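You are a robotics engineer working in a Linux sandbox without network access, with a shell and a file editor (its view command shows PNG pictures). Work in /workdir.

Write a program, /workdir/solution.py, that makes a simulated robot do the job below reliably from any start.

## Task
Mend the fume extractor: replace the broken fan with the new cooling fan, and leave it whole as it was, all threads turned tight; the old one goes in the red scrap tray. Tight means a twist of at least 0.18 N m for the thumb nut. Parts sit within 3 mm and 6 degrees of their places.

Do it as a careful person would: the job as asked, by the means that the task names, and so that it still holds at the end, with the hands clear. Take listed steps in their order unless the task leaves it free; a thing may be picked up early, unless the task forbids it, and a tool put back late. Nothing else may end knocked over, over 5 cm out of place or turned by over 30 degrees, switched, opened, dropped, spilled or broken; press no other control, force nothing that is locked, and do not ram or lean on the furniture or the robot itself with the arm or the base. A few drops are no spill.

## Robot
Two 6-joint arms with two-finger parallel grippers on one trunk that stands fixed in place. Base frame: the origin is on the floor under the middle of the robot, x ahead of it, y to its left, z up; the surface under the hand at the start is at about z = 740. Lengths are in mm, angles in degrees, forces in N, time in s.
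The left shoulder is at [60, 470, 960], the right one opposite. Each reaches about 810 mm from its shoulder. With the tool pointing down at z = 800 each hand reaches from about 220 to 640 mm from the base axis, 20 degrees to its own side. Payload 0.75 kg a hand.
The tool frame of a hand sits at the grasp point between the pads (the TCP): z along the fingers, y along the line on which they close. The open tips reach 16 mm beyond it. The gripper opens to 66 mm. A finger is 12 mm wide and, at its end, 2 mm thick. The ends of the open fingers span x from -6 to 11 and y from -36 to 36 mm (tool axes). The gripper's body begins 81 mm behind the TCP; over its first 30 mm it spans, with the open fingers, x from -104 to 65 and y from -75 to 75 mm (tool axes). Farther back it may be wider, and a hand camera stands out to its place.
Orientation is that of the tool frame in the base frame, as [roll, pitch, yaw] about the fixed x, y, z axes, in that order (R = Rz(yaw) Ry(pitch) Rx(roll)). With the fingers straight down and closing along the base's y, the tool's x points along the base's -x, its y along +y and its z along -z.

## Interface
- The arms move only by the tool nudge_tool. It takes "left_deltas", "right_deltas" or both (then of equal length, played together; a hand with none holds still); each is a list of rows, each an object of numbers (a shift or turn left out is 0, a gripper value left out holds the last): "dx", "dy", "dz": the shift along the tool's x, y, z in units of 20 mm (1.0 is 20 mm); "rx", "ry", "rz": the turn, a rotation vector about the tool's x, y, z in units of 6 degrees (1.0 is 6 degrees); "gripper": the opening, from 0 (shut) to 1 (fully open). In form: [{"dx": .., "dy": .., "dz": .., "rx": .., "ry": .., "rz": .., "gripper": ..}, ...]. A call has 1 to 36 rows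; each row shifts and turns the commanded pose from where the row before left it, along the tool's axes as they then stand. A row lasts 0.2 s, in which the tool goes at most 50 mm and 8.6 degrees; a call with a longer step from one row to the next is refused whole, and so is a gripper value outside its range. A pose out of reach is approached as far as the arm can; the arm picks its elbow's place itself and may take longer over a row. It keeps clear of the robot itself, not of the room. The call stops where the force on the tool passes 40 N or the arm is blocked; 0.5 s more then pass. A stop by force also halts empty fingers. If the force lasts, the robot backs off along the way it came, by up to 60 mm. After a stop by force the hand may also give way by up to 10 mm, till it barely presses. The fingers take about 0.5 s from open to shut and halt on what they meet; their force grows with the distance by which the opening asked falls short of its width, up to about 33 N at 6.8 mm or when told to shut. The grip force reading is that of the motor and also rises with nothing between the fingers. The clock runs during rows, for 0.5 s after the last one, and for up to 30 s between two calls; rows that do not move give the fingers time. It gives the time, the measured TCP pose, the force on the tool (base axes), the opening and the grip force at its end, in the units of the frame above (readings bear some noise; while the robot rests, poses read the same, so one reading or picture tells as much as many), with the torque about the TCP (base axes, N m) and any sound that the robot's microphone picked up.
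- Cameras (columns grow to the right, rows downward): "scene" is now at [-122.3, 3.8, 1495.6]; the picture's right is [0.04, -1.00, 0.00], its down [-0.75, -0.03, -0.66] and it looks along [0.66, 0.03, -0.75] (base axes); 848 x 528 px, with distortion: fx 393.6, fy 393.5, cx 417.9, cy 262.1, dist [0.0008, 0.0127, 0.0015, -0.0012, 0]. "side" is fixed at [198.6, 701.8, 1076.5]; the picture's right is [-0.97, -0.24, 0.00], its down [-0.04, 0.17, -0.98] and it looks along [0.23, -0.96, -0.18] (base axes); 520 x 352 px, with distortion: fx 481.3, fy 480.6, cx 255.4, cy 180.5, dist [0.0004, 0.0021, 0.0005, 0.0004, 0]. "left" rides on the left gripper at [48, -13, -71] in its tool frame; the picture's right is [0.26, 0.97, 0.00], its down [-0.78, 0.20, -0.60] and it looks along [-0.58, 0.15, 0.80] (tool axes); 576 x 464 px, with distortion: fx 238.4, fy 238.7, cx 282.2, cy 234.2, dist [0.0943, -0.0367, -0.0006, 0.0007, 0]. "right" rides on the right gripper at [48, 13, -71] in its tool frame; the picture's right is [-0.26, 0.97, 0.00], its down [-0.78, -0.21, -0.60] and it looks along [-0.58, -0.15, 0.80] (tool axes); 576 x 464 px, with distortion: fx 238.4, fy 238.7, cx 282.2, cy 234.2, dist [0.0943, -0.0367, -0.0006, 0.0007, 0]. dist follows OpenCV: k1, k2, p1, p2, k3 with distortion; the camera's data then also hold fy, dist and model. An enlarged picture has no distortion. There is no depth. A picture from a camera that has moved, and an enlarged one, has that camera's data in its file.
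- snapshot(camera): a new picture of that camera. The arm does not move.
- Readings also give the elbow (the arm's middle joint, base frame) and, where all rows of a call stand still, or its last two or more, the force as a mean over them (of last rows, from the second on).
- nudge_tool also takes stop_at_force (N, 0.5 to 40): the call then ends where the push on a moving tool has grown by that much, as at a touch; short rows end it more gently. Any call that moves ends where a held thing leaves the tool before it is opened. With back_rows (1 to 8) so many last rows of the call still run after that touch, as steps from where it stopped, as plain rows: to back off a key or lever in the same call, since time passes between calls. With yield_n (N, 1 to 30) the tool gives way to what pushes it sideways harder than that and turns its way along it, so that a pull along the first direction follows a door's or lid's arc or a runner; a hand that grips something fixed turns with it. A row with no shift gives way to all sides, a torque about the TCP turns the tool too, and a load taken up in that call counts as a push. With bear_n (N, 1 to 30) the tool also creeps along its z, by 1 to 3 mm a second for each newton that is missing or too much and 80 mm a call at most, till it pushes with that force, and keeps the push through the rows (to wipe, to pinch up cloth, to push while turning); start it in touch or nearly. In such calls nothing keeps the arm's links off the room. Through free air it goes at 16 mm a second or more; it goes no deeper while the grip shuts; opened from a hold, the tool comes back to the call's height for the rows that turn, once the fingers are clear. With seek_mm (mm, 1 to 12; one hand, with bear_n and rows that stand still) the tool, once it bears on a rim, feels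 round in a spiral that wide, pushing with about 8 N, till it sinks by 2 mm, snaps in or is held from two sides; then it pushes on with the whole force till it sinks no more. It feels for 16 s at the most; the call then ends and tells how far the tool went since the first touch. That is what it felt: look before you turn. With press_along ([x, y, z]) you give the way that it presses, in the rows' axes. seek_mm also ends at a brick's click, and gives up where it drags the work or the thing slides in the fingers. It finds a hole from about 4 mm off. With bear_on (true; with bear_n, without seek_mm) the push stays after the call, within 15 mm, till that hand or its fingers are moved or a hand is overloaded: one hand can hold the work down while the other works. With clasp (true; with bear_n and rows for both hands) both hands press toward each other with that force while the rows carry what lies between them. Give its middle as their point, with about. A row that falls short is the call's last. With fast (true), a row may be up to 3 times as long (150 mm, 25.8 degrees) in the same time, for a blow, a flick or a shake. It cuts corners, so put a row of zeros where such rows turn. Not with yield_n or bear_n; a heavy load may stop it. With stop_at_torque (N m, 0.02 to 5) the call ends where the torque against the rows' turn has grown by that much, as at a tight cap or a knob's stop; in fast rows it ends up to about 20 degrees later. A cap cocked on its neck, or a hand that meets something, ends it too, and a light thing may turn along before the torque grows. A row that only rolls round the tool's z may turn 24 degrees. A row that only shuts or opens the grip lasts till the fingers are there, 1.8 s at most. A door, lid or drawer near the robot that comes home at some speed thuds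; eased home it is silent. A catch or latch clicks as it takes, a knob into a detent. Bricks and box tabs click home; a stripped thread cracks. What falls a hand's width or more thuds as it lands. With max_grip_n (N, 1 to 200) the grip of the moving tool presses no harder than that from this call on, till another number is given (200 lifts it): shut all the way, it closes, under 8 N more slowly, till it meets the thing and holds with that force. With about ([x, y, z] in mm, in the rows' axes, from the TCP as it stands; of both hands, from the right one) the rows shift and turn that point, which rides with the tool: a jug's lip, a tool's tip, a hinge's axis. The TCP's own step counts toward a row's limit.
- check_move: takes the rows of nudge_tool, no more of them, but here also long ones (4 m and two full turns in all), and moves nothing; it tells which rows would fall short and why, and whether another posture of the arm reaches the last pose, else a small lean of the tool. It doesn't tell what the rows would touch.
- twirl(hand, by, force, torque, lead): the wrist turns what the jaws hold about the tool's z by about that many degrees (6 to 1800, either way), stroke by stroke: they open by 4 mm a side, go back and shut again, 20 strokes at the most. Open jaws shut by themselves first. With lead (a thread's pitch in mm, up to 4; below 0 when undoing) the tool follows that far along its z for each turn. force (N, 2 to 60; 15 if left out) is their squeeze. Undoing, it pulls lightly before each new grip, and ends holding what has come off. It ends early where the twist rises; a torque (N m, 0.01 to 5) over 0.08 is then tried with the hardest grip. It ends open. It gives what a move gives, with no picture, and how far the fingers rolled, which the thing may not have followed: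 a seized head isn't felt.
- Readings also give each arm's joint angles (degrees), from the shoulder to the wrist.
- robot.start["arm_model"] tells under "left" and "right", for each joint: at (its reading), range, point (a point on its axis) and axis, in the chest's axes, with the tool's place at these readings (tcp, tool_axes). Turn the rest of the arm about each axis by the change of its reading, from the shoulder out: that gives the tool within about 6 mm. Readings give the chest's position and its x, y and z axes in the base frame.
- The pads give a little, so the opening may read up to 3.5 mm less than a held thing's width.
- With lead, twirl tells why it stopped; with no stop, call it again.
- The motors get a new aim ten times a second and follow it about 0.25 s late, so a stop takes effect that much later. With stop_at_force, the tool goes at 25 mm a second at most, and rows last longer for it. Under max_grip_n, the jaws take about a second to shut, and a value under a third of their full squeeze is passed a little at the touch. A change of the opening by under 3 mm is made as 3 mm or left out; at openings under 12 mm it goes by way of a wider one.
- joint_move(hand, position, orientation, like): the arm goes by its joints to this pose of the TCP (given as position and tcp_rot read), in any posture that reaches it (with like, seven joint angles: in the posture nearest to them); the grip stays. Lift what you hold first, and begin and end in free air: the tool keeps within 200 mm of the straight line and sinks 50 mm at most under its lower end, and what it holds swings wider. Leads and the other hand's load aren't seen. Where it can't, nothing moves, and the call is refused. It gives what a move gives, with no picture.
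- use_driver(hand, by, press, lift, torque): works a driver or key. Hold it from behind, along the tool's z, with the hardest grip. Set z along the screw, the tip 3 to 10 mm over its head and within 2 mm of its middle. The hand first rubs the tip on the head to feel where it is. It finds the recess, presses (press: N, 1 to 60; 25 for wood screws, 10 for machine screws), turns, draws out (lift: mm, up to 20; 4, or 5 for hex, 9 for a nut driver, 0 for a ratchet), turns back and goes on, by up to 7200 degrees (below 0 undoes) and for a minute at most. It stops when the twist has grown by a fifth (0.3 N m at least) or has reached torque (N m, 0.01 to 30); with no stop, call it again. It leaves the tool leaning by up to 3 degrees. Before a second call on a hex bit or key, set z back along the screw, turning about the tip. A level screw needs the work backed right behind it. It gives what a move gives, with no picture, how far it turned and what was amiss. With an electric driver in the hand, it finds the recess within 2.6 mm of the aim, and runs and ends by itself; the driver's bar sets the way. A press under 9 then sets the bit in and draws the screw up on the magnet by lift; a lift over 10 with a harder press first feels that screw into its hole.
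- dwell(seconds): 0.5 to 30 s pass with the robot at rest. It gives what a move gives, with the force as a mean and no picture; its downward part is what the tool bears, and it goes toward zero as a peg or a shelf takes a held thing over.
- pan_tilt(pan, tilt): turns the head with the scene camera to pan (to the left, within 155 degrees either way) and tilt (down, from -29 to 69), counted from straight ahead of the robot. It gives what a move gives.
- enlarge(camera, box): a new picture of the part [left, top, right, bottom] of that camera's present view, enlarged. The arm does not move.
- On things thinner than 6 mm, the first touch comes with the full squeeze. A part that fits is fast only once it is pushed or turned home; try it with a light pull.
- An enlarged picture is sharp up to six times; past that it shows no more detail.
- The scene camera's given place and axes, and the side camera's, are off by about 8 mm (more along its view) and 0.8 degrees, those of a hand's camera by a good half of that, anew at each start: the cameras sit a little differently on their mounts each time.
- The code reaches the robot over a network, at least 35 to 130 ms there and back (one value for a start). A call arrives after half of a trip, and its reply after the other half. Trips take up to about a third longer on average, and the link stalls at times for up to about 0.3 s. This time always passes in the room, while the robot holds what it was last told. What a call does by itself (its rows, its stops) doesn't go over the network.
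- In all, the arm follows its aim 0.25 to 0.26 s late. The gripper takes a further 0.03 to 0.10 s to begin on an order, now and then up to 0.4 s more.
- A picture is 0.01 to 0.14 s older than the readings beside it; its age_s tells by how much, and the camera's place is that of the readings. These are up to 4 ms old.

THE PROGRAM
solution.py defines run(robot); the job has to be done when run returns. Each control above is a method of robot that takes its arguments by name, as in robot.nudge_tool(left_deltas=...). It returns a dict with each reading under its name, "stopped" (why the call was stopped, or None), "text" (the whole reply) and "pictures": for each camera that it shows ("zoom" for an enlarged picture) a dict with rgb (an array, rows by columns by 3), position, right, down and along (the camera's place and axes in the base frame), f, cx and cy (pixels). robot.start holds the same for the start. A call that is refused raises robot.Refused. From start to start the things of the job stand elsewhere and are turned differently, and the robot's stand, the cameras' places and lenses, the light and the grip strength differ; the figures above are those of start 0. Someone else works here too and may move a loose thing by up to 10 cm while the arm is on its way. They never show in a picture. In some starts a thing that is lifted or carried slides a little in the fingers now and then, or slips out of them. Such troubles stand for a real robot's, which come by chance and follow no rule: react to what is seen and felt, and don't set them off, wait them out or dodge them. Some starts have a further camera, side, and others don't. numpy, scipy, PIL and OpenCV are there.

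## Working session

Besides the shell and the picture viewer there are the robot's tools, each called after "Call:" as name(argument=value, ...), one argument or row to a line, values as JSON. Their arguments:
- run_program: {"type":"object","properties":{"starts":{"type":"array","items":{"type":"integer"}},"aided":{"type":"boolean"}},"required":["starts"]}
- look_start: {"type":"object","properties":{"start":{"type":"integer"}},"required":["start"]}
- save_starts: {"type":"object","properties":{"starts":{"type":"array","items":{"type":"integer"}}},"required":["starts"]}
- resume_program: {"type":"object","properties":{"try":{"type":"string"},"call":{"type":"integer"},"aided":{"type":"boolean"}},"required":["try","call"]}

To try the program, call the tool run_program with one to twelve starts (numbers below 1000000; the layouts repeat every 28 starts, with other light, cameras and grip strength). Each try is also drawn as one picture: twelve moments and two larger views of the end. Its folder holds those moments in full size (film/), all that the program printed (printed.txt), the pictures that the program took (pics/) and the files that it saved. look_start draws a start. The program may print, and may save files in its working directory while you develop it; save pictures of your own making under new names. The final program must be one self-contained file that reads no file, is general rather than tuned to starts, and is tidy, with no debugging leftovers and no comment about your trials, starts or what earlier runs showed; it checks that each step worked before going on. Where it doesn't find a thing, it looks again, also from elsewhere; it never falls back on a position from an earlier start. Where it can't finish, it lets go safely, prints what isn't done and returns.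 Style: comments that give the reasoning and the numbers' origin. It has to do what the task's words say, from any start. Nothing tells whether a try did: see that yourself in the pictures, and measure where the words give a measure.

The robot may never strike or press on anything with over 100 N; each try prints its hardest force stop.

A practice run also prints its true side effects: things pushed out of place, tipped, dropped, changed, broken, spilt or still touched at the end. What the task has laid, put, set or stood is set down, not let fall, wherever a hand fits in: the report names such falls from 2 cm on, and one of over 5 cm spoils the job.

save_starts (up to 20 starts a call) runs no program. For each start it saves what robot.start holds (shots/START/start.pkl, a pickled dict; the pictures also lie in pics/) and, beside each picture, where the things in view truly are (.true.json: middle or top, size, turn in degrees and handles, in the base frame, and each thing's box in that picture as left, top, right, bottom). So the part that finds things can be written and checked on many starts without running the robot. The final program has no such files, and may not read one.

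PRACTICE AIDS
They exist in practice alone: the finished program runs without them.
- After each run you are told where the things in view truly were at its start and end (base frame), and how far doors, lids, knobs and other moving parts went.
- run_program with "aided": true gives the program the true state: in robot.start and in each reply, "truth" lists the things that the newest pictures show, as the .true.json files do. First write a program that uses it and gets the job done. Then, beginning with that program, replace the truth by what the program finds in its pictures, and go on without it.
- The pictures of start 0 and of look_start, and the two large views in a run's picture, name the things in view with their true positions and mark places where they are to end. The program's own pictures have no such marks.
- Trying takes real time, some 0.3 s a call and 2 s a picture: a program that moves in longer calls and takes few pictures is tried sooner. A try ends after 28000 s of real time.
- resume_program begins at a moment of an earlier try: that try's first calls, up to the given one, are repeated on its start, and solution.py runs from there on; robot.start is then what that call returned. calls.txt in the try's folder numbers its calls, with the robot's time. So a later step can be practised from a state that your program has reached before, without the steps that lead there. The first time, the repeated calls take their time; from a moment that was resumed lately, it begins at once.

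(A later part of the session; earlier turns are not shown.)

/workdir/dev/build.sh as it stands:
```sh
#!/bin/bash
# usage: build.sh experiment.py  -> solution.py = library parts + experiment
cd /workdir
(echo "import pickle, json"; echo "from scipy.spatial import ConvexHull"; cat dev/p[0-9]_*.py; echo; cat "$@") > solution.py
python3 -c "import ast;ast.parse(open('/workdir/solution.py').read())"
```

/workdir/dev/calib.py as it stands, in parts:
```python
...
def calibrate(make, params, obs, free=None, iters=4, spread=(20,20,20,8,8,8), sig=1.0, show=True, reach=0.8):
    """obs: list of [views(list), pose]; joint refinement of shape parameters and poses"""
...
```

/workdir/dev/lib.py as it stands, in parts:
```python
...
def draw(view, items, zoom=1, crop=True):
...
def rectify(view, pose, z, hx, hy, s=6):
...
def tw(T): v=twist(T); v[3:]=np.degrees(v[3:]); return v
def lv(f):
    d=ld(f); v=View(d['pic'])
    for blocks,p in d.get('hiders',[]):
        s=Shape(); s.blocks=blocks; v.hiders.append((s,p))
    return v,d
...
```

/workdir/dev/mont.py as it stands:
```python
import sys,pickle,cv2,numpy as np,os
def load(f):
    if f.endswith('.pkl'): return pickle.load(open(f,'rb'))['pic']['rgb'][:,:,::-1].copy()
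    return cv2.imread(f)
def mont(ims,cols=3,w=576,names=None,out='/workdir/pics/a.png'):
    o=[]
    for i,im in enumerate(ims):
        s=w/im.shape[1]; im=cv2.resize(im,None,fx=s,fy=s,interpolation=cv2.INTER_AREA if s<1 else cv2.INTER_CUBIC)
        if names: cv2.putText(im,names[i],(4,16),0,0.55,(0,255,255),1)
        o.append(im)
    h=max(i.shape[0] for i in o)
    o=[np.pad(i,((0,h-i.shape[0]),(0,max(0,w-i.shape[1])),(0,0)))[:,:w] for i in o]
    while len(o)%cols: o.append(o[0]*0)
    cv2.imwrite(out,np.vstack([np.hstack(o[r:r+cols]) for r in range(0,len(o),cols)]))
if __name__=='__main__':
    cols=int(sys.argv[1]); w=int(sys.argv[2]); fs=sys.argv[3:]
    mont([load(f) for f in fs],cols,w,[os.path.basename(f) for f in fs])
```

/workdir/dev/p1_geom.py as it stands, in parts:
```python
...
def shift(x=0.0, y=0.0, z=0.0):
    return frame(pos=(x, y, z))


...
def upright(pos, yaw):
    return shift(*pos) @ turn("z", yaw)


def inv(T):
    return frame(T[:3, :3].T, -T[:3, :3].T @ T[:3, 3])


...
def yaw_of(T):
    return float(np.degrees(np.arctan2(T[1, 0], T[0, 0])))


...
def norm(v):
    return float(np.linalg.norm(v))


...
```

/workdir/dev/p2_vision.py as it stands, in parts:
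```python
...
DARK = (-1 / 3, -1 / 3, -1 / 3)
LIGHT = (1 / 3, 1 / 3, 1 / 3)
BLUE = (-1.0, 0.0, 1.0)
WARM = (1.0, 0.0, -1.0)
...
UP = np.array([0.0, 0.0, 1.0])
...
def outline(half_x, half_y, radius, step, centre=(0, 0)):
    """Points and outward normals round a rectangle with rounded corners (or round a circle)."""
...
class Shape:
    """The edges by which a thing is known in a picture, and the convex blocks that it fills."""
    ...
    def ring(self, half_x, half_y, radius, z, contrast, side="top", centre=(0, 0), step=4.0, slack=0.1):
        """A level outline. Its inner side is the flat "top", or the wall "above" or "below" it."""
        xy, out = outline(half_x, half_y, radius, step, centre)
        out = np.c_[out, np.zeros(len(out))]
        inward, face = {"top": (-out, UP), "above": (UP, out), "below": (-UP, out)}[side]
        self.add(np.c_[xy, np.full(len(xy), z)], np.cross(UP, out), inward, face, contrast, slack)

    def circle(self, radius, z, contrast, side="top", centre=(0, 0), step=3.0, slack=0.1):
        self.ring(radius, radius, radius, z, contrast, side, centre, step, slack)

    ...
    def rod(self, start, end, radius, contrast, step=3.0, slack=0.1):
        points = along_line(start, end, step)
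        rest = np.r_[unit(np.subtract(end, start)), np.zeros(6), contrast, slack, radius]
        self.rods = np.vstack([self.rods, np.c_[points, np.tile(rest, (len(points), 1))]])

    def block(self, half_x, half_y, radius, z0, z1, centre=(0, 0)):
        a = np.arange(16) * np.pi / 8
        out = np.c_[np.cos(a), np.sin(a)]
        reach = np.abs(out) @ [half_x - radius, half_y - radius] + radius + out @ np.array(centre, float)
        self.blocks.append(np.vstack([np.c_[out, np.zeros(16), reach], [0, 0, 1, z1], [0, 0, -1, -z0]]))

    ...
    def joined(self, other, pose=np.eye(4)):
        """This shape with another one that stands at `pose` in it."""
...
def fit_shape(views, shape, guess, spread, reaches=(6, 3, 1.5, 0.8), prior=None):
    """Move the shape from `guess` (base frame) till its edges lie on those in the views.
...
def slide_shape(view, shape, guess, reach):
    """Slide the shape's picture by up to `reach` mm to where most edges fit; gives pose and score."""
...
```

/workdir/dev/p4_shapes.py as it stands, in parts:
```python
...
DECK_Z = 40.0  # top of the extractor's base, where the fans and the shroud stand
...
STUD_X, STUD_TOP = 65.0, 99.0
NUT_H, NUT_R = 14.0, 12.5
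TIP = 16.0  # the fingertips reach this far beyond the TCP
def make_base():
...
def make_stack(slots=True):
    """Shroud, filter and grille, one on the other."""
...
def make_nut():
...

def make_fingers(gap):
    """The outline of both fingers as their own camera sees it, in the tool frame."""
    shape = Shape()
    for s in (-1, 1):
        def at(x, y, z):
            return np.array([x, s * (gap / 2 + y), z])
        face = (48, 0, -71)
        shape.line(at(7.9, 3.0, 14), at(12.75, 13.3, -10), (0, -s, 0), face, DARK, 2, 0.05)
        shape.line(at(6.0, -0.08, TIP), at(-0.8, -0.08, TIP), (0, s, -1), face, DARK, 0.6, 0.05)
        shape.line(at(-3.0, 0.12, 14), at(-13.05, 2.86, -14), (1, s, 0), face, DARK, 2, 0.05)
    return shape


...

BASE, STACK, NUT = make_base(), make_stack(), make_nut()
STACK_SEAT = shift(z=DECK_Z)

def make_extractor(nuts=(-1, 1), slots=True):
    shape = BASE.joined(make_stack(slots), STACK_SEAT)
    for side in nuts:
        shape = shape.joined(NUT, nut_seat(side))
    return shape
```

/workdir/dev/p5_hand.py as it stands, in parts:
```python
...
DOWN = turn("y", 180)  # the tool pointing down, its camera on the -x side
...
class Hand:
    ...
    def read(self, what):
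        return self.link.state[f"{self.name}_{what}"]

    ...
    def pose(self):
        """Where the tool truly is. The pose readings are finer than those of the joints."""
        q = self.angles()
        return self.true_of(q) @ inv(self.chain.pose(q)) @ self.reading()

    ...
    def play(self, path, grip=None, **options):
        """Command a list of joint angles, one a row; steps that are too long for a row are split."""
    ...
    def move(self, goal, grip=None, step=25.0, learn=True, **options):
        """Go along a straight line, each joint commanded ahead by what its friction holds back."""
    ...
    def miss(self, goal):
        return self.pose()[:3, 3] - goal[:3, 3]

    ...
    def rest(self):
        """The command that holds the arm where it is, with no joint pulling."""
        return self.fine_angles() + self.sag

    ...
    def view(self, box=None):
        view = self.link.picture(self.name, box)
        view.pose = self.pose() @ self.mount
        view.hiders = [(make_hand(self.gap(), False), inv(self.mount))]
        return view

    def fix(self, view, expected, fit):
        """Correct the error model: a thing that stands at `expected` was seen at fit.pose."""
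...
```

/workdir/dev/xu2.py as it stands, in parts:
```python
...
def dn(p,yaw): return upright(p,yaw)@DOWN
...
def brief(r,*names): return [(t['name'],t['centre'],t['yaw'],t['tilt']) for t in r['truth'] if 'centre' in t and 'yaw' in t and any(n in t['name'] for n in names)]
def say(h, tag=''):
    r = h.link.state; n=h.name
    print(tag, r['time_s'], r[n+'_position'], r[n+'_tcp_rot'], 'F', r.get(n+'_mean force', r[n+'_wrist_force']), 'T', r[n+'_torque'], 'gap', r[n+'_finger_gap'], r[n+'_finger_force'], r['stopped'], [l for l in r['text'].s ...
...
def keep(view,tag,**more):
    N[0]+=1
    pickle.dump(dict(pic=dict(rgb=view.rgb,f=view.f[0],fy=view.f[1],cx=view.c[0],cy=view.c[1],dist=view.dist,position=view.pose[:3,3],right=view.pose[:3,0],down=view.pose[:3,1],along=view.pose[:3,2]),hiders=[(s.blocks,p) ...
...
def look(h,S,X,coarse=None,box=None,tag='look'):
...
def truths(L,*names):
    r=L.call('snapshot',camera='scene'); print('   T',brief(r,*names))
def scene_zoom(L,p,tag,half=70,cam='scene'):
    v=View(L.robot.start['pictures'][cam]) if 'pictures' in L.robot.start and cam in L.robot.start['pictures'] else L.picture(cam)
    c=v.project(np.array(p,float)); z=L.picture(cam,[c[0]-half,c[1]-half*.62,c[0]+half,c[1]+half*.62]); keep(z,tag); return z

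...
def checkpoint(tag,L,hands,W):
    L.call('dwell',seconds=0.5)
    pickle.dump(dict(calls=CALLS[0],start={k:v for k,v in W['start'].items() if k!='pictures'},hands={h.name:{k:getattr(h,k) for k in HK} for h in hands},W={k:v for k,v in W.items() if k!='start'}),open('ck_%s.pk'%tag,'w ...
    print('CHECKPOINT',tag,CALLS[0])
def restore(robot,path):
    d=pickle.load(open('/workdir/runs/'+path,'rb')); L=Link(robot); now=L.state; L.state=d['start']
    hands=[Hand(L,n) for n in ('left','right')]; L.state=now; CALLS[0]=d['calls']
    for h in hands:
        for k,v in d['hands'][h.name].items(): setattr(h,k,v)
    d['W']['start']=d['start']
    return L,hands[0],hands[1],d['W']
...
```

View /workdir/pics/a.png

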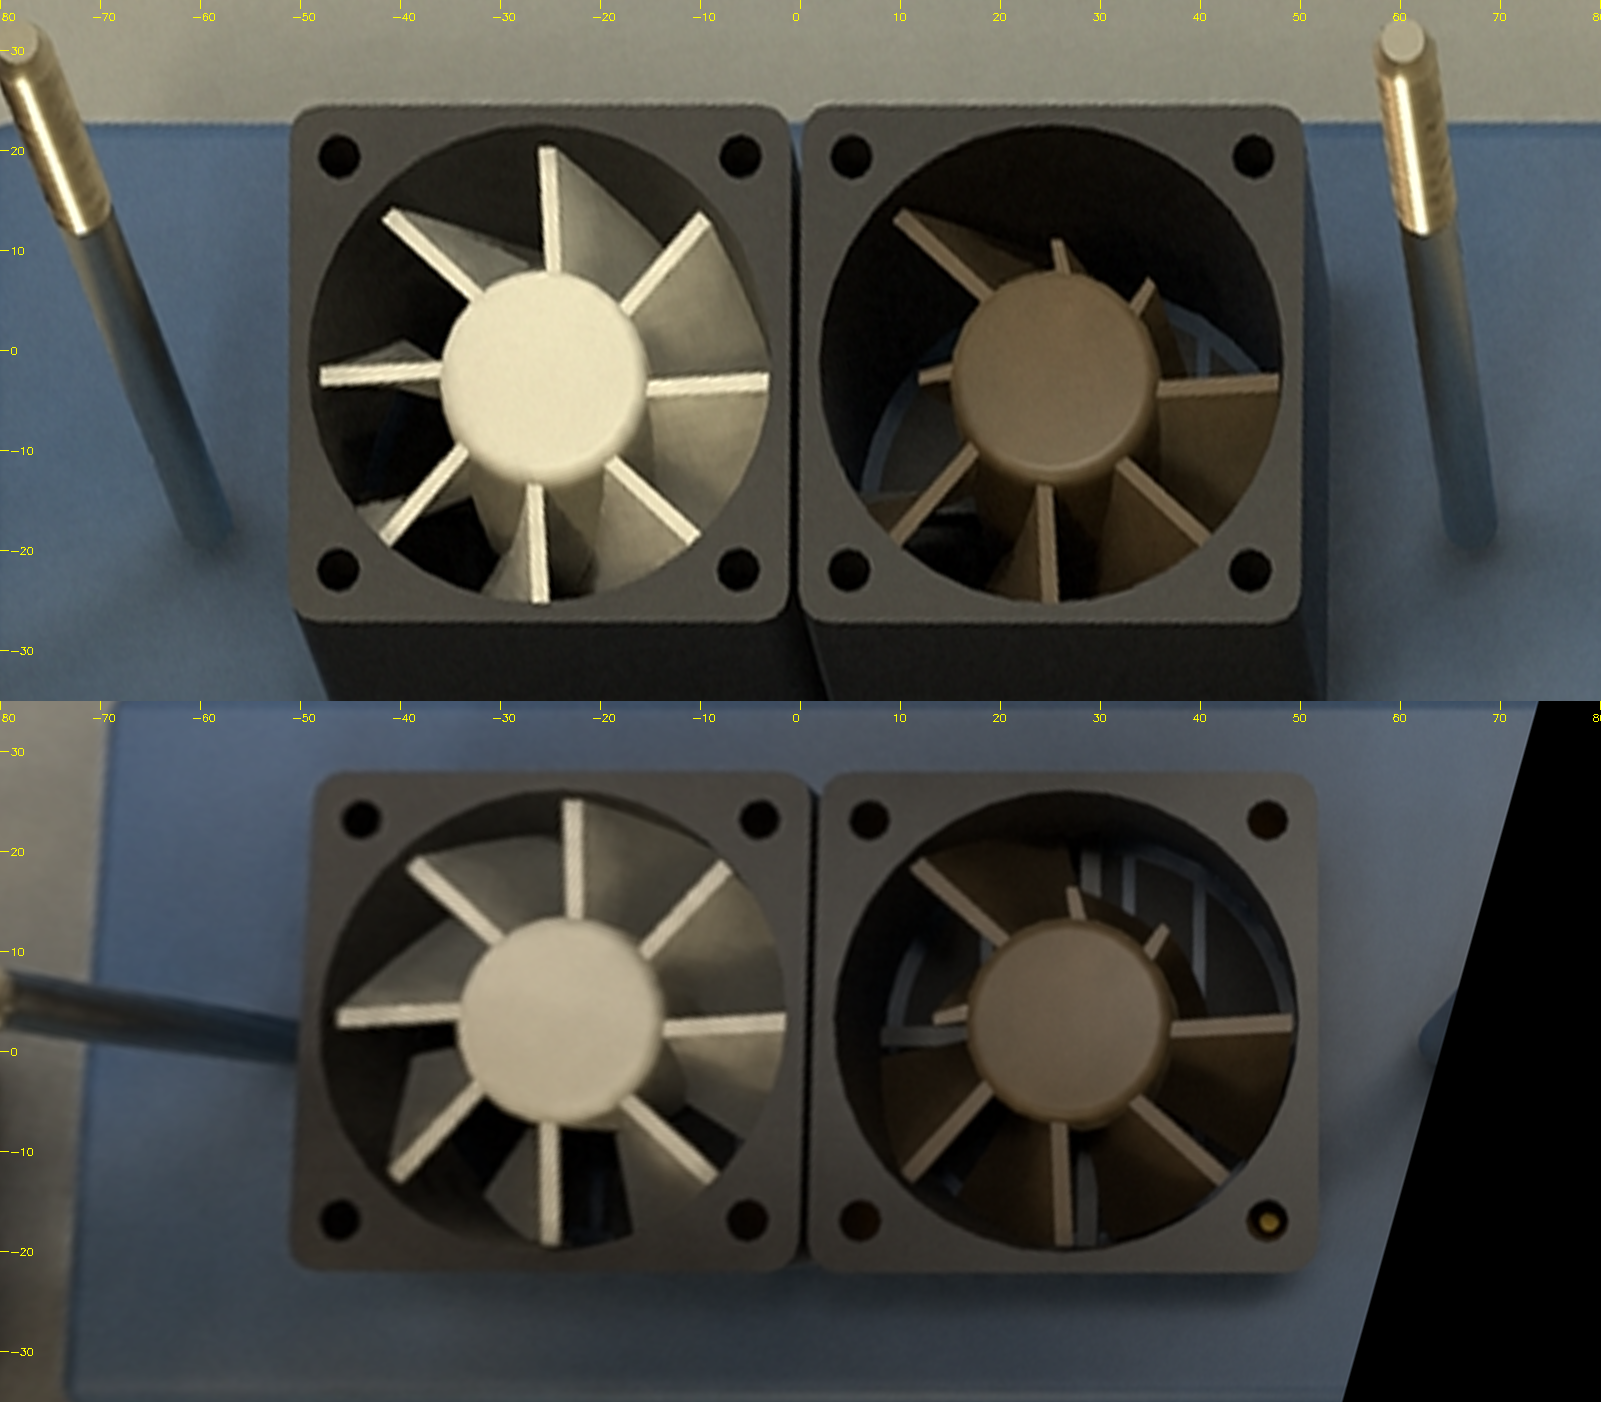

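```bash
cd /workdir && python3 - <<'EOF'
s=open('dev/p2_vision.py').read()
s=s.replace('''        """A level outline. Its inner side is the flat "top", or the wall "above" or "below" it."""''','''        """A level outline. Its inner side is the flat "top", or the wall "above" or "below" it.

        A "rim" is that part of a top's outline which stands against the background."""''')
s=s.replace('''{"top": (-out, UP), "above"''','''{"top": (-out, UP), "rim": (-out, -out), "above"''')
open('dev/p2_vision.py','w').write(s)
s=open('dev/p4_shapes.py').read()
s=s.replace('''def make_fingers''','''def make_fan(white=True):
    shape = Shape()
    shape.ring(25, 25, 3, FAN_H, DARK, "rim", step=3)
    shape.ring(25, 25, 3, FAN_H, DARK, "below", step=3)
    shape.ring(25, 25, 3, 0, DARK, "above", step=3, slack=0.3)
    shape.circle(23.2, FAN_H, DARK, step=3)
    for sx, sy in SQUARE:
        shape.circle(2.1, FAN_H, DARK, centre=(20 * sx, 20 * sy), step=1.2)
        shape.rod((22 * sx, 22 * sy, 1), (22 * sx, 22 * sy, FAN_H - 1), 3, DARK)
    shape.block(25, 25, 3, 0, FAN_H)
    return shape


def make_fingers''')
s=s.replace('''NUT_H, NUT_R =''','''FAN_X, FAN_H = 25.5, 20.0
SQUARE = ((1, 1), (-1, 1), (-1, -1), (1, -1))
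NUT_H, NUT_R =''')
s=s.replace('''BASE, STACK, NUT = make_base(), make_stack(), make_nut()''','''def fan_seat(side, lift=0.0):
    return shift(side * FAN_X, 0, DECK_Z + lift)


BASE, STACK, NUT, FAN = make_base(), make_stack(), make_nut(), make_fan()''')
s=s.replace('''

def make_extractor''','''

def make_open(fans=(-1, 1)):
    shape = BASE
    for side in fans:
        shape = shape.joined(FAN, fan_seat(side))
    return shape


def make_extractor''')
open('dev/p4_shapes.py','w').write(s)
EOF
cat > dev/t8.py <<'EOF'
exec(open('/workdir/dev/lib.py').read())
X=upright([403,2,748],-105)
ims=[]
for f in ('010','011','012'):
    v,d=lv('runs/014_start20/%s*.pkl'%f)
    S=make_open()
    g,sc=slide_shape(v,S,X,25)
    F=fit_shape([v],S,g,[15,15,15,3,3,3],reaches=(6,4,3,2,1,1,.6)); print(F.share,tw(inv(X)@F.pose))
    ims.append(draw(v,[(S,F.pose)],zoom=2))
mont(ims,3,640)
EOF
python3 dev/t8.py; cat dev/calib.py
```

```text
0.8439306358381503 [-5.97 -7.65  6.27 -0.02  0.22 -0.17]
0.8333333333333334 [-2.76  2.89 -0.12 -0.2   0.21  0.36]
0.8753180661577609 [-2.91  2.94 -0.22 -0.04  0.31  0.41]
from scipy.spatial import cKDTree
def calibrate(make, params, obs, free=None, iters=4, spread=(20,20,20,8,8,8), sig=1.0, show=True, reach=0.8):
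    """obs: list of [views(list), pose]; joint refinement of shape parameters and poses"""
    free=free or list(params)
    p0=dict(params)
    for it in range(iters):
        S=make(params); Sd=[make({**params,k:params[k]+0.02}) for k in free]
        Hs=np.zeros((len(free),)*2); gs=np.zeros(len(free)); allr=[]
        for o in obs:
            views,pose=o[0],o[1]
            F=fit_shape(views,S,pose,spread,reaches=(reach*1.5,reach,reach)); o[1]=pose=F.pose
            JJ=[];rr=[];ww=[]
            for v in views:
                seen=inv(v.pose)@pose
                pts,pix,nrm,con,sl=visible_edges(v,S,seen)
                if len(pts)<4: continue
                sc=v.f[0]/np.median(pts[:,2]); win=max(reach*sc,2.5)
                off,st=edge_candidates(v,pix,nrm,con,win)
                m=np.where(st>0,off,1e6); m=m[np.arange(len(m)),np.argmin(abs(m),1)]
                loc=apply(inv(seen),pts)
                J=[np.sum((v.lens(apply(seen@untwist(e*1e-3),loc))-pix)*nrm,1)/1e-3 for e in np.eye(6)]
                eye=inv(seen)[:3,3]
                for D in Sd:
                    E=D.edges_from(eye); d,i=cKDTree(np.c_[E[:,:3],E[:,12:15]]).query(np.c_[loc,con])
                    J.append(np.where(d<0.2,np.sum((v.lens(apply(seen,E[i,:3]))-pix)*nrm,1)/0.02,0))
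                noise=np.hypot(.35,sl*sc)
                w=np.maximum(1-(m/(win*1.2))**2,0)**2/noise**2/(1+(m/noise/2)**2)
                JJ.append(np.stack(J,1)); rr.append(np.where(w>0,m,0)); ww.append(w); allr.append((m/sc)[w>0])
            J=np.vstack(JJ);r=np.concatenate(rr);w=np.concatenate(ww)
            Hh=J.T@(w[:,None]*J); g=J.T@(w*r)
            A=np.linalg.inv(Hh[:6,:6]+np.diag(1/np.r_[spread[:3],np.radians(spread[3:])]**2))
            Hs+=Hh[6:,6:]-Hh[6:,:6]@A@Hh[:6,6:]; gs+=g[6:]-Hh[6:,:6]@A@g[:6]
        Hs+=np.eye(len(free))/sig**2; gs-=np.array([params[k]-p0[k] for k in free])/sig**2
        d=np.linalg.solve(Hs,gs)
        for k,x in zip(free,d): params[k]+=x
    if show: print({k:'%.2f~%.2f'%(params[k],s) for k,s in zip(free,np.sqrt(np.diag(np.linalg.inv(Hs))))},'med res mm',np.median(np.abs(np.concatenate(allr))))
    return params
```

View /workdir/pics/a.png

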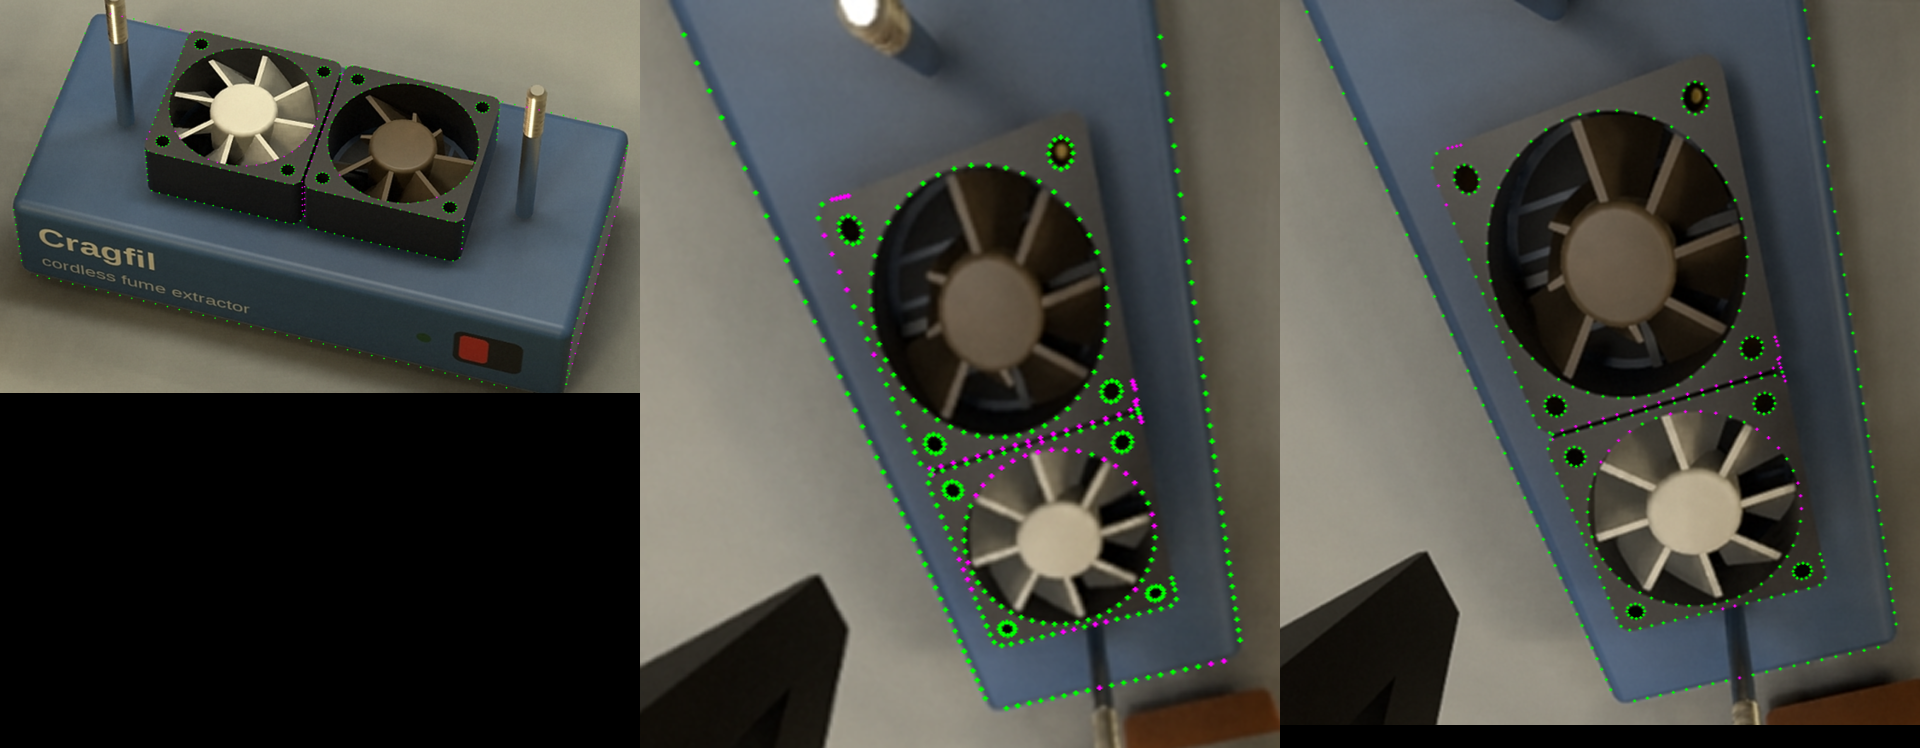

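```bash
cd /workdir && python3 - <<'EOF'
s=open('dev/p4_shapes.py').read()
s=s.replace('shape.ring(25, 25, 3, FAN_H, DARK, "rim", step=3)','shape.ring(25, 25, 3, FAN_H, DULL, "rim", step=3)')
open('dev/p4_shapes.py','w').write(s)
s=open('dev/p2_vision.py').read()
s=s.replace('BLUE = (-1.0','DULL = (0.0, 0.0, -1.0)  # black against grey as well as against blue\nBLUE = (-1.0')
open('dev/p2_vision.py','w').write(s)
EOF
cat > dev/e9.py <<'EOF'
def run(robot):
    L,l,r,W=restore(robot,'014_start20/ck_aside.pk'); X=W['X']=upright([403,2,748],-105)
    h=r; yaw=yaw_of(X)+180; S=make_open(); c=(X@fan_seat(1))[:3,3]
    h.move(dn(c+[0,0,75],yaw),grip=60); look(h,S,X,S)
    h.move(dn(c+[0,0,45],yaw),step=10); look(h,S,X)
    G=dn(c+[0,0,22],yaw); h.move(G,step=6); print('miss',h.miss(G)); keep(h.view(),'open')
    h.play([h.rest()],0,max_grip_n=200); say(h,'shut'); keep(h.view(),'shut')
    P=h.pose()
    for dz in (4,8,14,30,70):
        h.move(shift(z=dz)@P,step=4,learn=False); say(h,'up'); print(tw(inv(P)@h.pose())); truths(L,'base','broken')
    keep(h.view(),'held'); scene_zoom(L,c,'pegs',40)
    T=np.array([393,-320,752.])
    h.move(dn(T+[0,0,110],-5)); h.move(dn(T+[0,0,50],-5)); keep(h.view(),'tray')
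    h.move(dn(T+[0,0,20],-5),step=5,learn=False); say(h,'down'); truths(L,'broken')
    h.play([h.rest()],62); h.move(dn(T+[0,0,110],-5)); keep(h.view(),'tray2');truths(L,'broken')
    checkpoint('scrapped',L,(l,r),W)
    h.move(dn(c+[0,0,120],yaw)); h.move(dn(c+[0,0,60],yaw)); keep(h.view(),'pegs'); keep(h.view([150,40,430,300]),'pegsz')
    h.move(dn(c+[0,0,120],yaw)); f=np.array([332,-156,748.]); scene_zoom(L,f,'fan',25); scene_zoom(L,f,'fan',25,'side')
    h.move(dn(f+[0,0,150],22)); h.move(dn(f+[0,0,70],22)); keep(h.view(),'fan')
    checkpoint('overfan',L,(l,r),W)
EOF
dev/build.sh dev/xu2.py dev/e9.py
```

```text
(no output)
```

Call:
resume_program(
  try="runs/014_start20",
  call=199,
  aided=true,
)

```text
start 20: the program ran to its end; ended at 324 s after 44 calls; force stops 0; side effects: fx shroud is still touched; picture: runs/017_start20/film.png
truly, at the start (base frame, mm): fume extractor base middle [405.0, 4.0, 797.0], turned -105.0 degrees; cooling fan middle [332.0, -156.0, 758.0], turned 112.0 degrees; fan shroud middle [405.0, 4.0, 800.0], turned -105.0 degrees; carbon filter middle [405.0, 4.0, 818.0], turned -105.0 degrees; intake grille middle [405.0, 4.0, 830.0], turned -105.0 degrees; thumb nut middle [421.0, 67.0, 842.0], turned -105.0 degrees; thumb nut middle [389.0, -59.0, 842.0], turned -105.0 degrees; red scrap tray top [393.0, -320.0, 752.0], turned 175.0 degrees; grey parts board middle [439.0, -53.0, 744.0], turned -88.0 degrees; red scrap tray middle [393.0, -320.0, 763.0], turned 175.0 degrees; fume extractor leaflet middle [715.0, -40.0, 873.0], turned -90.0 degrees
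truly, at the end (base frame, mm): fume extractor base middle [403.0, 2.0, 797.0], turned -105.0 degrees; cooling fan middle [410.0, 26.0, 798.0], turned -105.0 degrees; cooling fan middle [332.0, -156.0, 758.0], turned 112.0 degrees; fan shroud middle [430.0, 206.0, 768.0], turned -105.0 degrees; carbon filter middle [430.0, 206.0, 786.0], turned -105.0 degrees; intake grille middle [430.0, 206.0, 798.0], turned -105.0 degrees; thumb nut middle [344.0, 194.0, 755.0], turned -113.0 degrees; thumb nut middle [474.0, -181.0, 755.0], turned -95.0 degrees; broken fan middle [384.0, -318.0, 762.0], turned 174.0 degrees; red scrap tray top [393.0, -320.0, 752.0], turned 175.0 degrees; grey parts board middle [439.0, -53.0, 744.0], turned -88.0 degrees; red scrap tray middle [393.0, -320.0, 763.0], turned 175.0 degrees; orange cloth middle [654.0, 427.0, 766.0], its own corners [[540.0, 469.0, 741.0], [680.0, 443.0, 741.0], [796.0, 349.0, 741.0], [598.0, 468.0, 800.0]], 19% lying open; fume extractor leaflet middle [715.0, -40.0, 873.0], turned -90.0 degrees
  look right 0.89 [-3.37  2.87 -0.22 -0.12  0.23  0.52] err [ 0.25  0.29 -1.48  0.98  2.42  0.19] [ 6.7  -6.39 -3.96]
  look right 0.89 [-0.5  -0.06 -0.08  0.04 -0.03  0.13] err [ 0.23  0.38 -1.38  1.03  2.23  0.27] [ 6.6  -6.85 -2.45]
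miss [1.02 0.15 1.56]
shut 292.4 [394.9, -17.6, 810.5] [-178.2, 0.4, -104.2] F [-3.5, -4.7, 0.7] T [0.16, -0.04, 0.0] gap 48.8 32.2 None []
up 293.4 [394.8, -17.7, 813.0] [-178.1, 0.2, -104.3] F [5.1, 8.1, -3.2] T [-0.09, 0.01, -0.03] gap 48.8 32.1 None []
[ 0.17  0.08 -2.53  0.1   0.2   0.09]
   T [('fume extractor base', [403.0, 2.0, 797.0], -105.0, 0), ('broken fan', [396.0, -24.0, 801.0], -105.0, 1)]
up 294.7 [394.3, -17.5, 814.3] [-178.1, 0.1, -104.3] F [1.2, 2.6, -4.6] T [0.16, -0.17, -0.04] gap 48.8 32.1 None []
[ 0.14  0.63 -3.86  0.1   0.3   0.08]
   T [('fume extractor base', [403.0, 2.0, 797.0], -105.0, 0), ('broken fan', [396.0, -23.0, 802.0], -105.0, 1)]
up 296.1 [393.9, -18.1, 820.2] [-178.2, -0.2, -104.3] F [2.3, 2.5, -3.4] T [0.1, -0.09, 0.0] gap 48.8 32.3 None []
[ 0.91  0.84 -9.78 -0.    0.6   0.06]
   T [('fume extractor base', [403.0, 2.0, 797.0], -105.0, 0), ('broken fan', [395.0, -24.0, 808.0], -105.0, 1)]
up 298.2 [395.0, -17.7, 836.5] [-178.1, 0.1, -104.3] F [2.7, 4.4, -4.1] T [0.1, -0.11, -0.03] gap 48.8 31.7 None []
[  0.48  -0.15 -26.13   0.08   0.29   0.03]
   T [('fume extractor base', [403.0, 2.0, 797.0], -105.0, 0), ('broken fan', [396.0, -24.0, 824.0], -105.0, 1)]
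up 301.3 [395.2, -17.2, 878.1] [-178.3, -0.1, -104.3] F [1.7, 3.3, -3.2] T [0.04, -0.03, 0.0] gap 48.8 31.5 None []
[  0.66  -0.28 -67.88  -0.14   0.48  -0.09]
   T [('fume extractor base', [403.0, 2.0, 797.0], -105.0, 0), ('broken fan', [396.0, -23.0, 866.0], -105.0, 1)]
down 308.7 [384.9, -315.5, 774.5] [179.6, 1.4, 175.8] F [-3.2, -1.0, 8.8] T [-0.29, 0.08, -0.07] gap 48.8 32.2 None []
   T [('broken fan', [384.0, -318.0, 762.0], 174.0, 0)]
   T [('broken fan', [384.0, -318.0, 762.0], 174.0, 0)]
CHECKPOINT scrapped 230
CHECKPOINT overfan 243
```

```bash
cd /workdir && python3 dev/mont.py 4 480 runs/017_start20/00[4-9]*.pkl runs/017_start20/01*.pkl
```

```text
(no output)
```

View /workdir/pics/a.png

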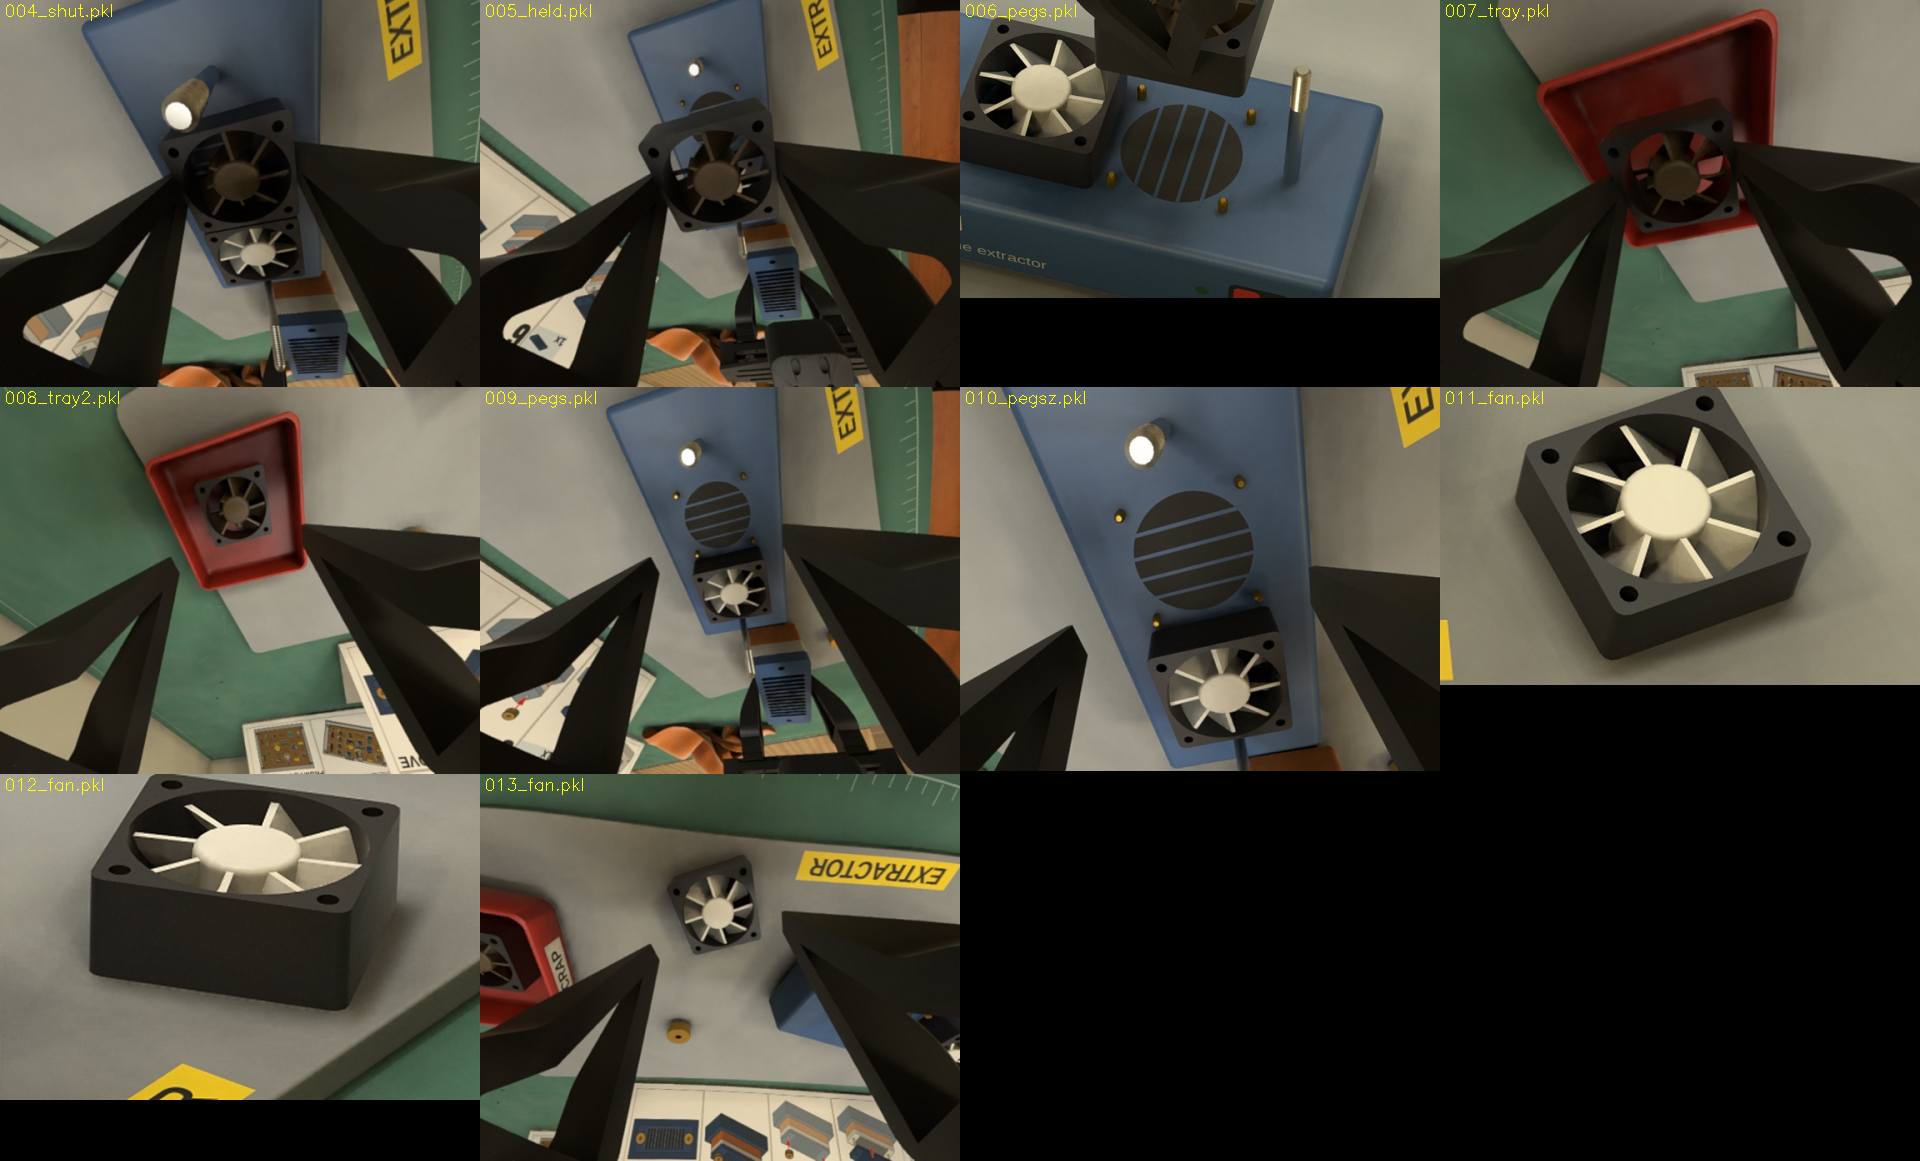

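```bash
cd /workdir && cat > dev/t8.py <<'EOF'
exec(open('/workdir/dev/lib.py').read())
exec(open('/workdir/dev/calib.py').read())
X=upright([403,2,748],-105)
def mk(p,fans):
    F=Shape()
    F.ring(p['w'],p['w'],p['r'],20,DULL,"rim",step=3); F.ring(p['w'],p['w'],p['r'],20,DARK,"below",step=3); F.ring(p['w'],p['w'],p['r'],0,DARK,"above",step=3,slack=.3)
    F.circle(p['bore'],20,DARK,step=3)
    for sx,sy in SQUARE: F.circle(p['hr'],20,DARK,centre=(p['hx']*sx,p['hx']*sy),step=1.2)
    F.block(25,25,3,0,20)
    if fans is None:
        F.circle(p['hub'],p['hubz'],LIGHT,step=2); F.blocks=[]; F.block(25,25,3,0,17)
        return F
    S=BASE
    for s in fans: S=S.joined(F,shift(s*p['fx'],0,40))
    if len(fans)==1:
        S.circle(p['vent'],40,DULL,centre=(p['fx'],0))
    return S
P=dict(w=25,r=3,bore=23.2,hr=2.1,hx=20,fx=25.5,vent=20,hub=10,hubz=18)
def ob(files,S,X):
    out=[]
    for f in files:
        v,d=lv(f); g,sc=slide_shape(v,S,X,25); F=fit_shape([v],S,g,[15,15,15,3,3,3],reaches=(6,4,3,2,1,1,.6)); print(F.share,tw(inv(X)@F.pose)); out.append([[v],F.pose])
    return out
o=ob(['runs/014_start20/010*','runs/014_start20/012*','runs/017_start20/002*'],mk(P,(-1,1)),X)
calibrate(lambda p:mk(p,(-1,1)),P,o,free=['w','r','bore','hr','hx','fx'])
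o=ob(['runs/017_start20/009*','runs/017_start20/010*','runs/017_start20/006*'],mk(P,(-1,)),X)
calibrate(lambda p:mk(p,(-1,)),P,o,free=['vent'],reach=1.5)
ims=[rectify(o[k][0][0],o[k][1]@shift(x=30),z,45,30,s=9) for k,z in ((2,40),(1,46))]
o=ob(['runs/017_start20/011*','runs/017_start20/012*','runs/017_start20/013*'],mk(P,None),upright([332,-156,748],112))
calibrate(lambda p:mk(p,None),P,o,free=['w','r','bore','hr','hx','hub','hubz'])
cv2.imwrite('pics/a.png',np.hstack(ims))
EOF
python3 dev/t8.py
```

```text
0.864476386036961 [-5.97 -7.67  6.3  -0.03  0.23 -0.16]
0.9093333333333333 [-2.9   2.94 -0.21 -0.05  0.31  0.4 ]
0.8883610451306413 [ 0.03 -0.01  0.01 -0.   -0.03 -0.  ]
{'w': '25.09~0.01', 'r': '3.45~0.11', 'bore': '23.11~0.01', 'hr': '1.98~0.01', 'hx': '20.05~0.01', 'fx': '25.58~0.01'} med res mm 0.05099549173474149
0.7947019867549668 [ 0.38  0.31 -0.46 -0.06 -0.06 -0.01]
0.8054607508532423 [-0.12  0.3  -0.05  0.1   0.06  0.01]
0.5792880258899676 [-6.01 -7.67  6.29 -0.22  0.42 -0.06]
{'vent': '21.49~0.02'} med res mm 0.07767679426543993
0.8461538461538461 [ 8.8   1.87  5.24 -0.13 -0.21  0.46]
0.7454545454545455 [-0.15  1.26  0.33 -0.26  0.    0.26]
0.8315789473684211 [-0.79 -4.08 -0.39 -0.11  0.42  0.62]
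{'w': '25.00~0.09', 'r': '3.45~0.14', 'bore': '23.05~0.09', 'hr': '2.03~0.02', 'hx': '19.98~0.07', 'hub': '10.27~0.04', 'hubz': '18.25~0.03'} med res mm 0.026651002209507727
```

View /workdir/pics/a.png

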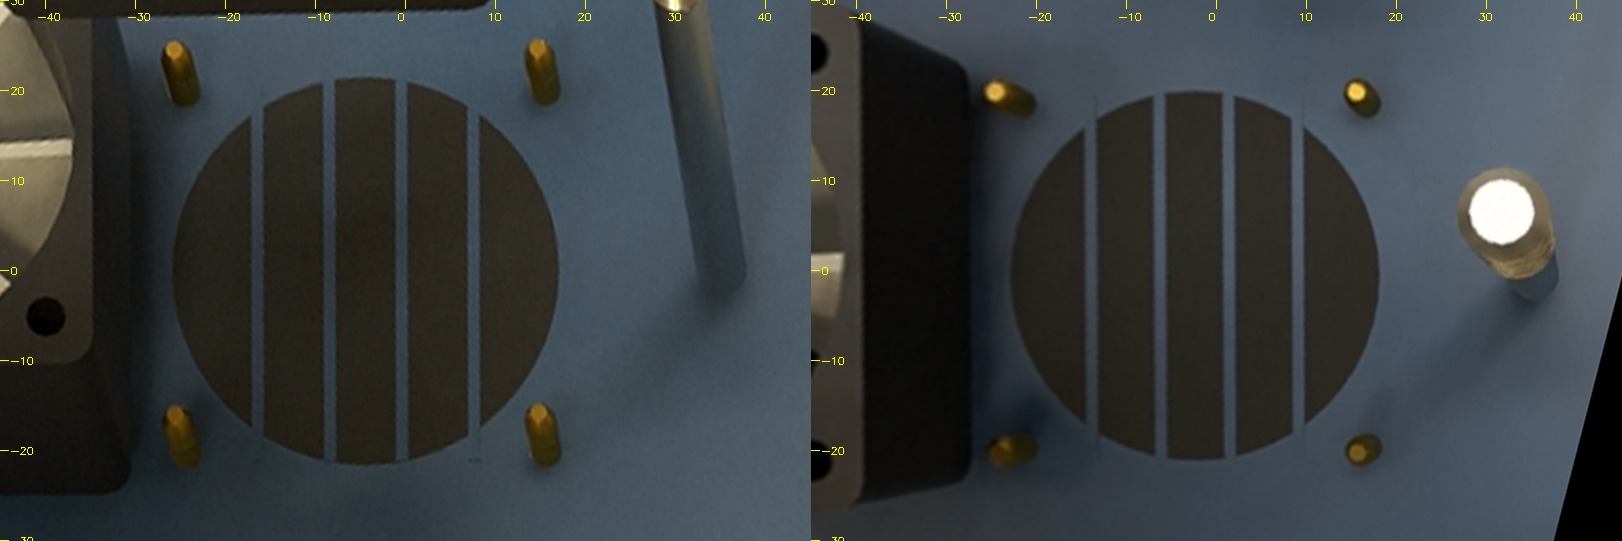

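```bash
cd /workdir && python3 - <<'EOF'
s=open('dev/p4_shapes.py').read()
a=s.index('def make_fan'); b=s.index('def make_fingers')
s=s[:a]+'''def make_fan(white=True):
    shape = Shape()
    shape.ring(25, 25, 3.5, FAN_H, DULL, "rim", step=3)
    shape.ring(25, 25, 3.5, FAN_H, DARK, "below", step=3)
    shape.ring(25, 25, 3.5, 0, DARK, "above", step=3, slack=0.3)
    shape.circle(23.05, FAN_H, DARK, step=3)
    for sx, sy in SQUARE:
        shape.circle(2.0, FAN_H, DARK, centre=(20 * sx, 20 * sy), step=1.2)
        shape.rod((21.5 * sx, 21.5 * sy, 1), (21.5 * sx, 21.5 * sy, FAN_H - 1), 3.5, DULL)
    if white:
        shape.circle(10.25, 18.25, LIGHT, slack=0.2)
    shape.block(25, 25, 3.5, 0, 18.25)
    return shape


'''+s[b:]
a=s.index('def make_open'); b=s.index('def make_extractor')
s=s[:a]+'''def make_open(fans):
    """The base without the stack; fans tells for each side which fan sits there, if any."""
    shape = BASE.joined(Shape())
    for side in (-1, 1):
        if side in fans:
            shape = shape.joined(fans[side], fan_seat(side))
        else:
            shape.circle(21.5, DECK_Z, DULL, centre=(side * FAN_X, 0))
    return shape


'''+s[b:]
s=s.replace("BASE, STACK, NUT, FAN = make_base(), make_stack(), make_nut(), make_fan()","BASE, STACK, NUT, FAN, ANY_FAN = make_base(), make_stack(), make_nut(), make_fan(), make_fan(False)")
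open('dev/p4_shapes.py','w').write(s)
EOF
cat >> dev/xu2.py <<'EOF'
def hider(shape,grow=1.0):
    s=Shape(); s.blocks=[b+[0,0,0,grow] for b in shape.blocks]; return s
def both(h,S,X,part,H,box=None,tag=None):
    """fit held part and the target in one picture; returns H and the part's pose in X"""
    v=h.view(box); P=h.pose()
    Fp=fit_shape([v],part,P@H,[3,3,3,4,4,4],reaches=(2.5,1.5,.8,.5)); H=inv(P)@Fp.pose
    v.hiders.append((hider(part,2),inv(v.pose)@Fp.pose))
    F=fit_shape([v],S,X,[10,10,10,6,6,6],reaches=(4,2.5,1.5,.8,.6))
    rel=inv(F.pose)@Fp.pose
    if F.share>.4: h.fix(v,X,F)
    if tag: keep(v,tag,X=X,H=H)
    return H,rel,(round(Fp.share,2),round(F.share,2))
EOF
cat > dev/e10.py <<'EOF'
def run(robot):
    L,l,r,W=restore(robot,'017_start20/ck_overfan.pk'); X=W['X']=upright([403,2,748],-105)
    h=r; f=upright([332,-156,748],22)
    look(h,FAN,f,FAN); h.move(f@shift(z=42)@DOWN,grip=62); look(h,FAN,f)
    G=f@shift(z=22)@DOWN; h.move(G,step=6); print('miss',h.miss(G))
    h.play([h.rest()],0,max_grip_n=200); say(h,'shut'); H=inv(h.pose())@f
    h.move(shift(z=125)@G); 
    T=upright((X@fan_seat(1))[:3,3],yaw_of(X)+180); S=make_open({-1:FAN})
    h.move(T@shift(z=80)@inv(H))
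    H,rel,sh=both(h,S,X,FAN,H,tag='a'); print(sh,tw(inv(T)@X@rel),tw(H@DOWN))
    h.move(T@shift(x=-3,z=30)@inv(H)); H,rel,sh=both(h,S,X,FAN,H,tag='b'); print(sh,tw(inv(T)@X@rel))
    h.move(T@shift(x=-3,z=14)@inv(H),step=6); H,rel,sh=both(h,S,X,FAN,H,tag='c'); print(sh,tw(inv(T)@X@rel))
    W['H']=H; W['T']=T; checkpoint('fanhover',L,(l,r),W)
    for off in ((0,0),(-1,0),(0,1),(0,-1),(-1.5,1.5),(0,2)):
        print('offset',off)
        for k in range(3):
            h.move(T@shift(*off,8.5)@inv(H),step=4); H,rel,sh=both(h,S,X,FAN,H); m=tw(inv(T)@X@rel); print('  ',sh,m)
            if norm(m[:2]-off)<.6: break
        h.move(T@shift(*off,-3)@inv(H),step=2,learn=False); H,rel,sh=both(h,S,X,FAN,H,tag='in'); print('  IN',sh,tw(inv(T)@X@rel),h.read('wrist_force'),[t for t in brief(L.state,'cooling') if t[1][1]<0])
        h.move(T@shift(*off,12)@inv(H),step=4,learn=False)
EOF
dev/build.sh dev/xu2.py dev/e10.py
```

```text
(no output)
```

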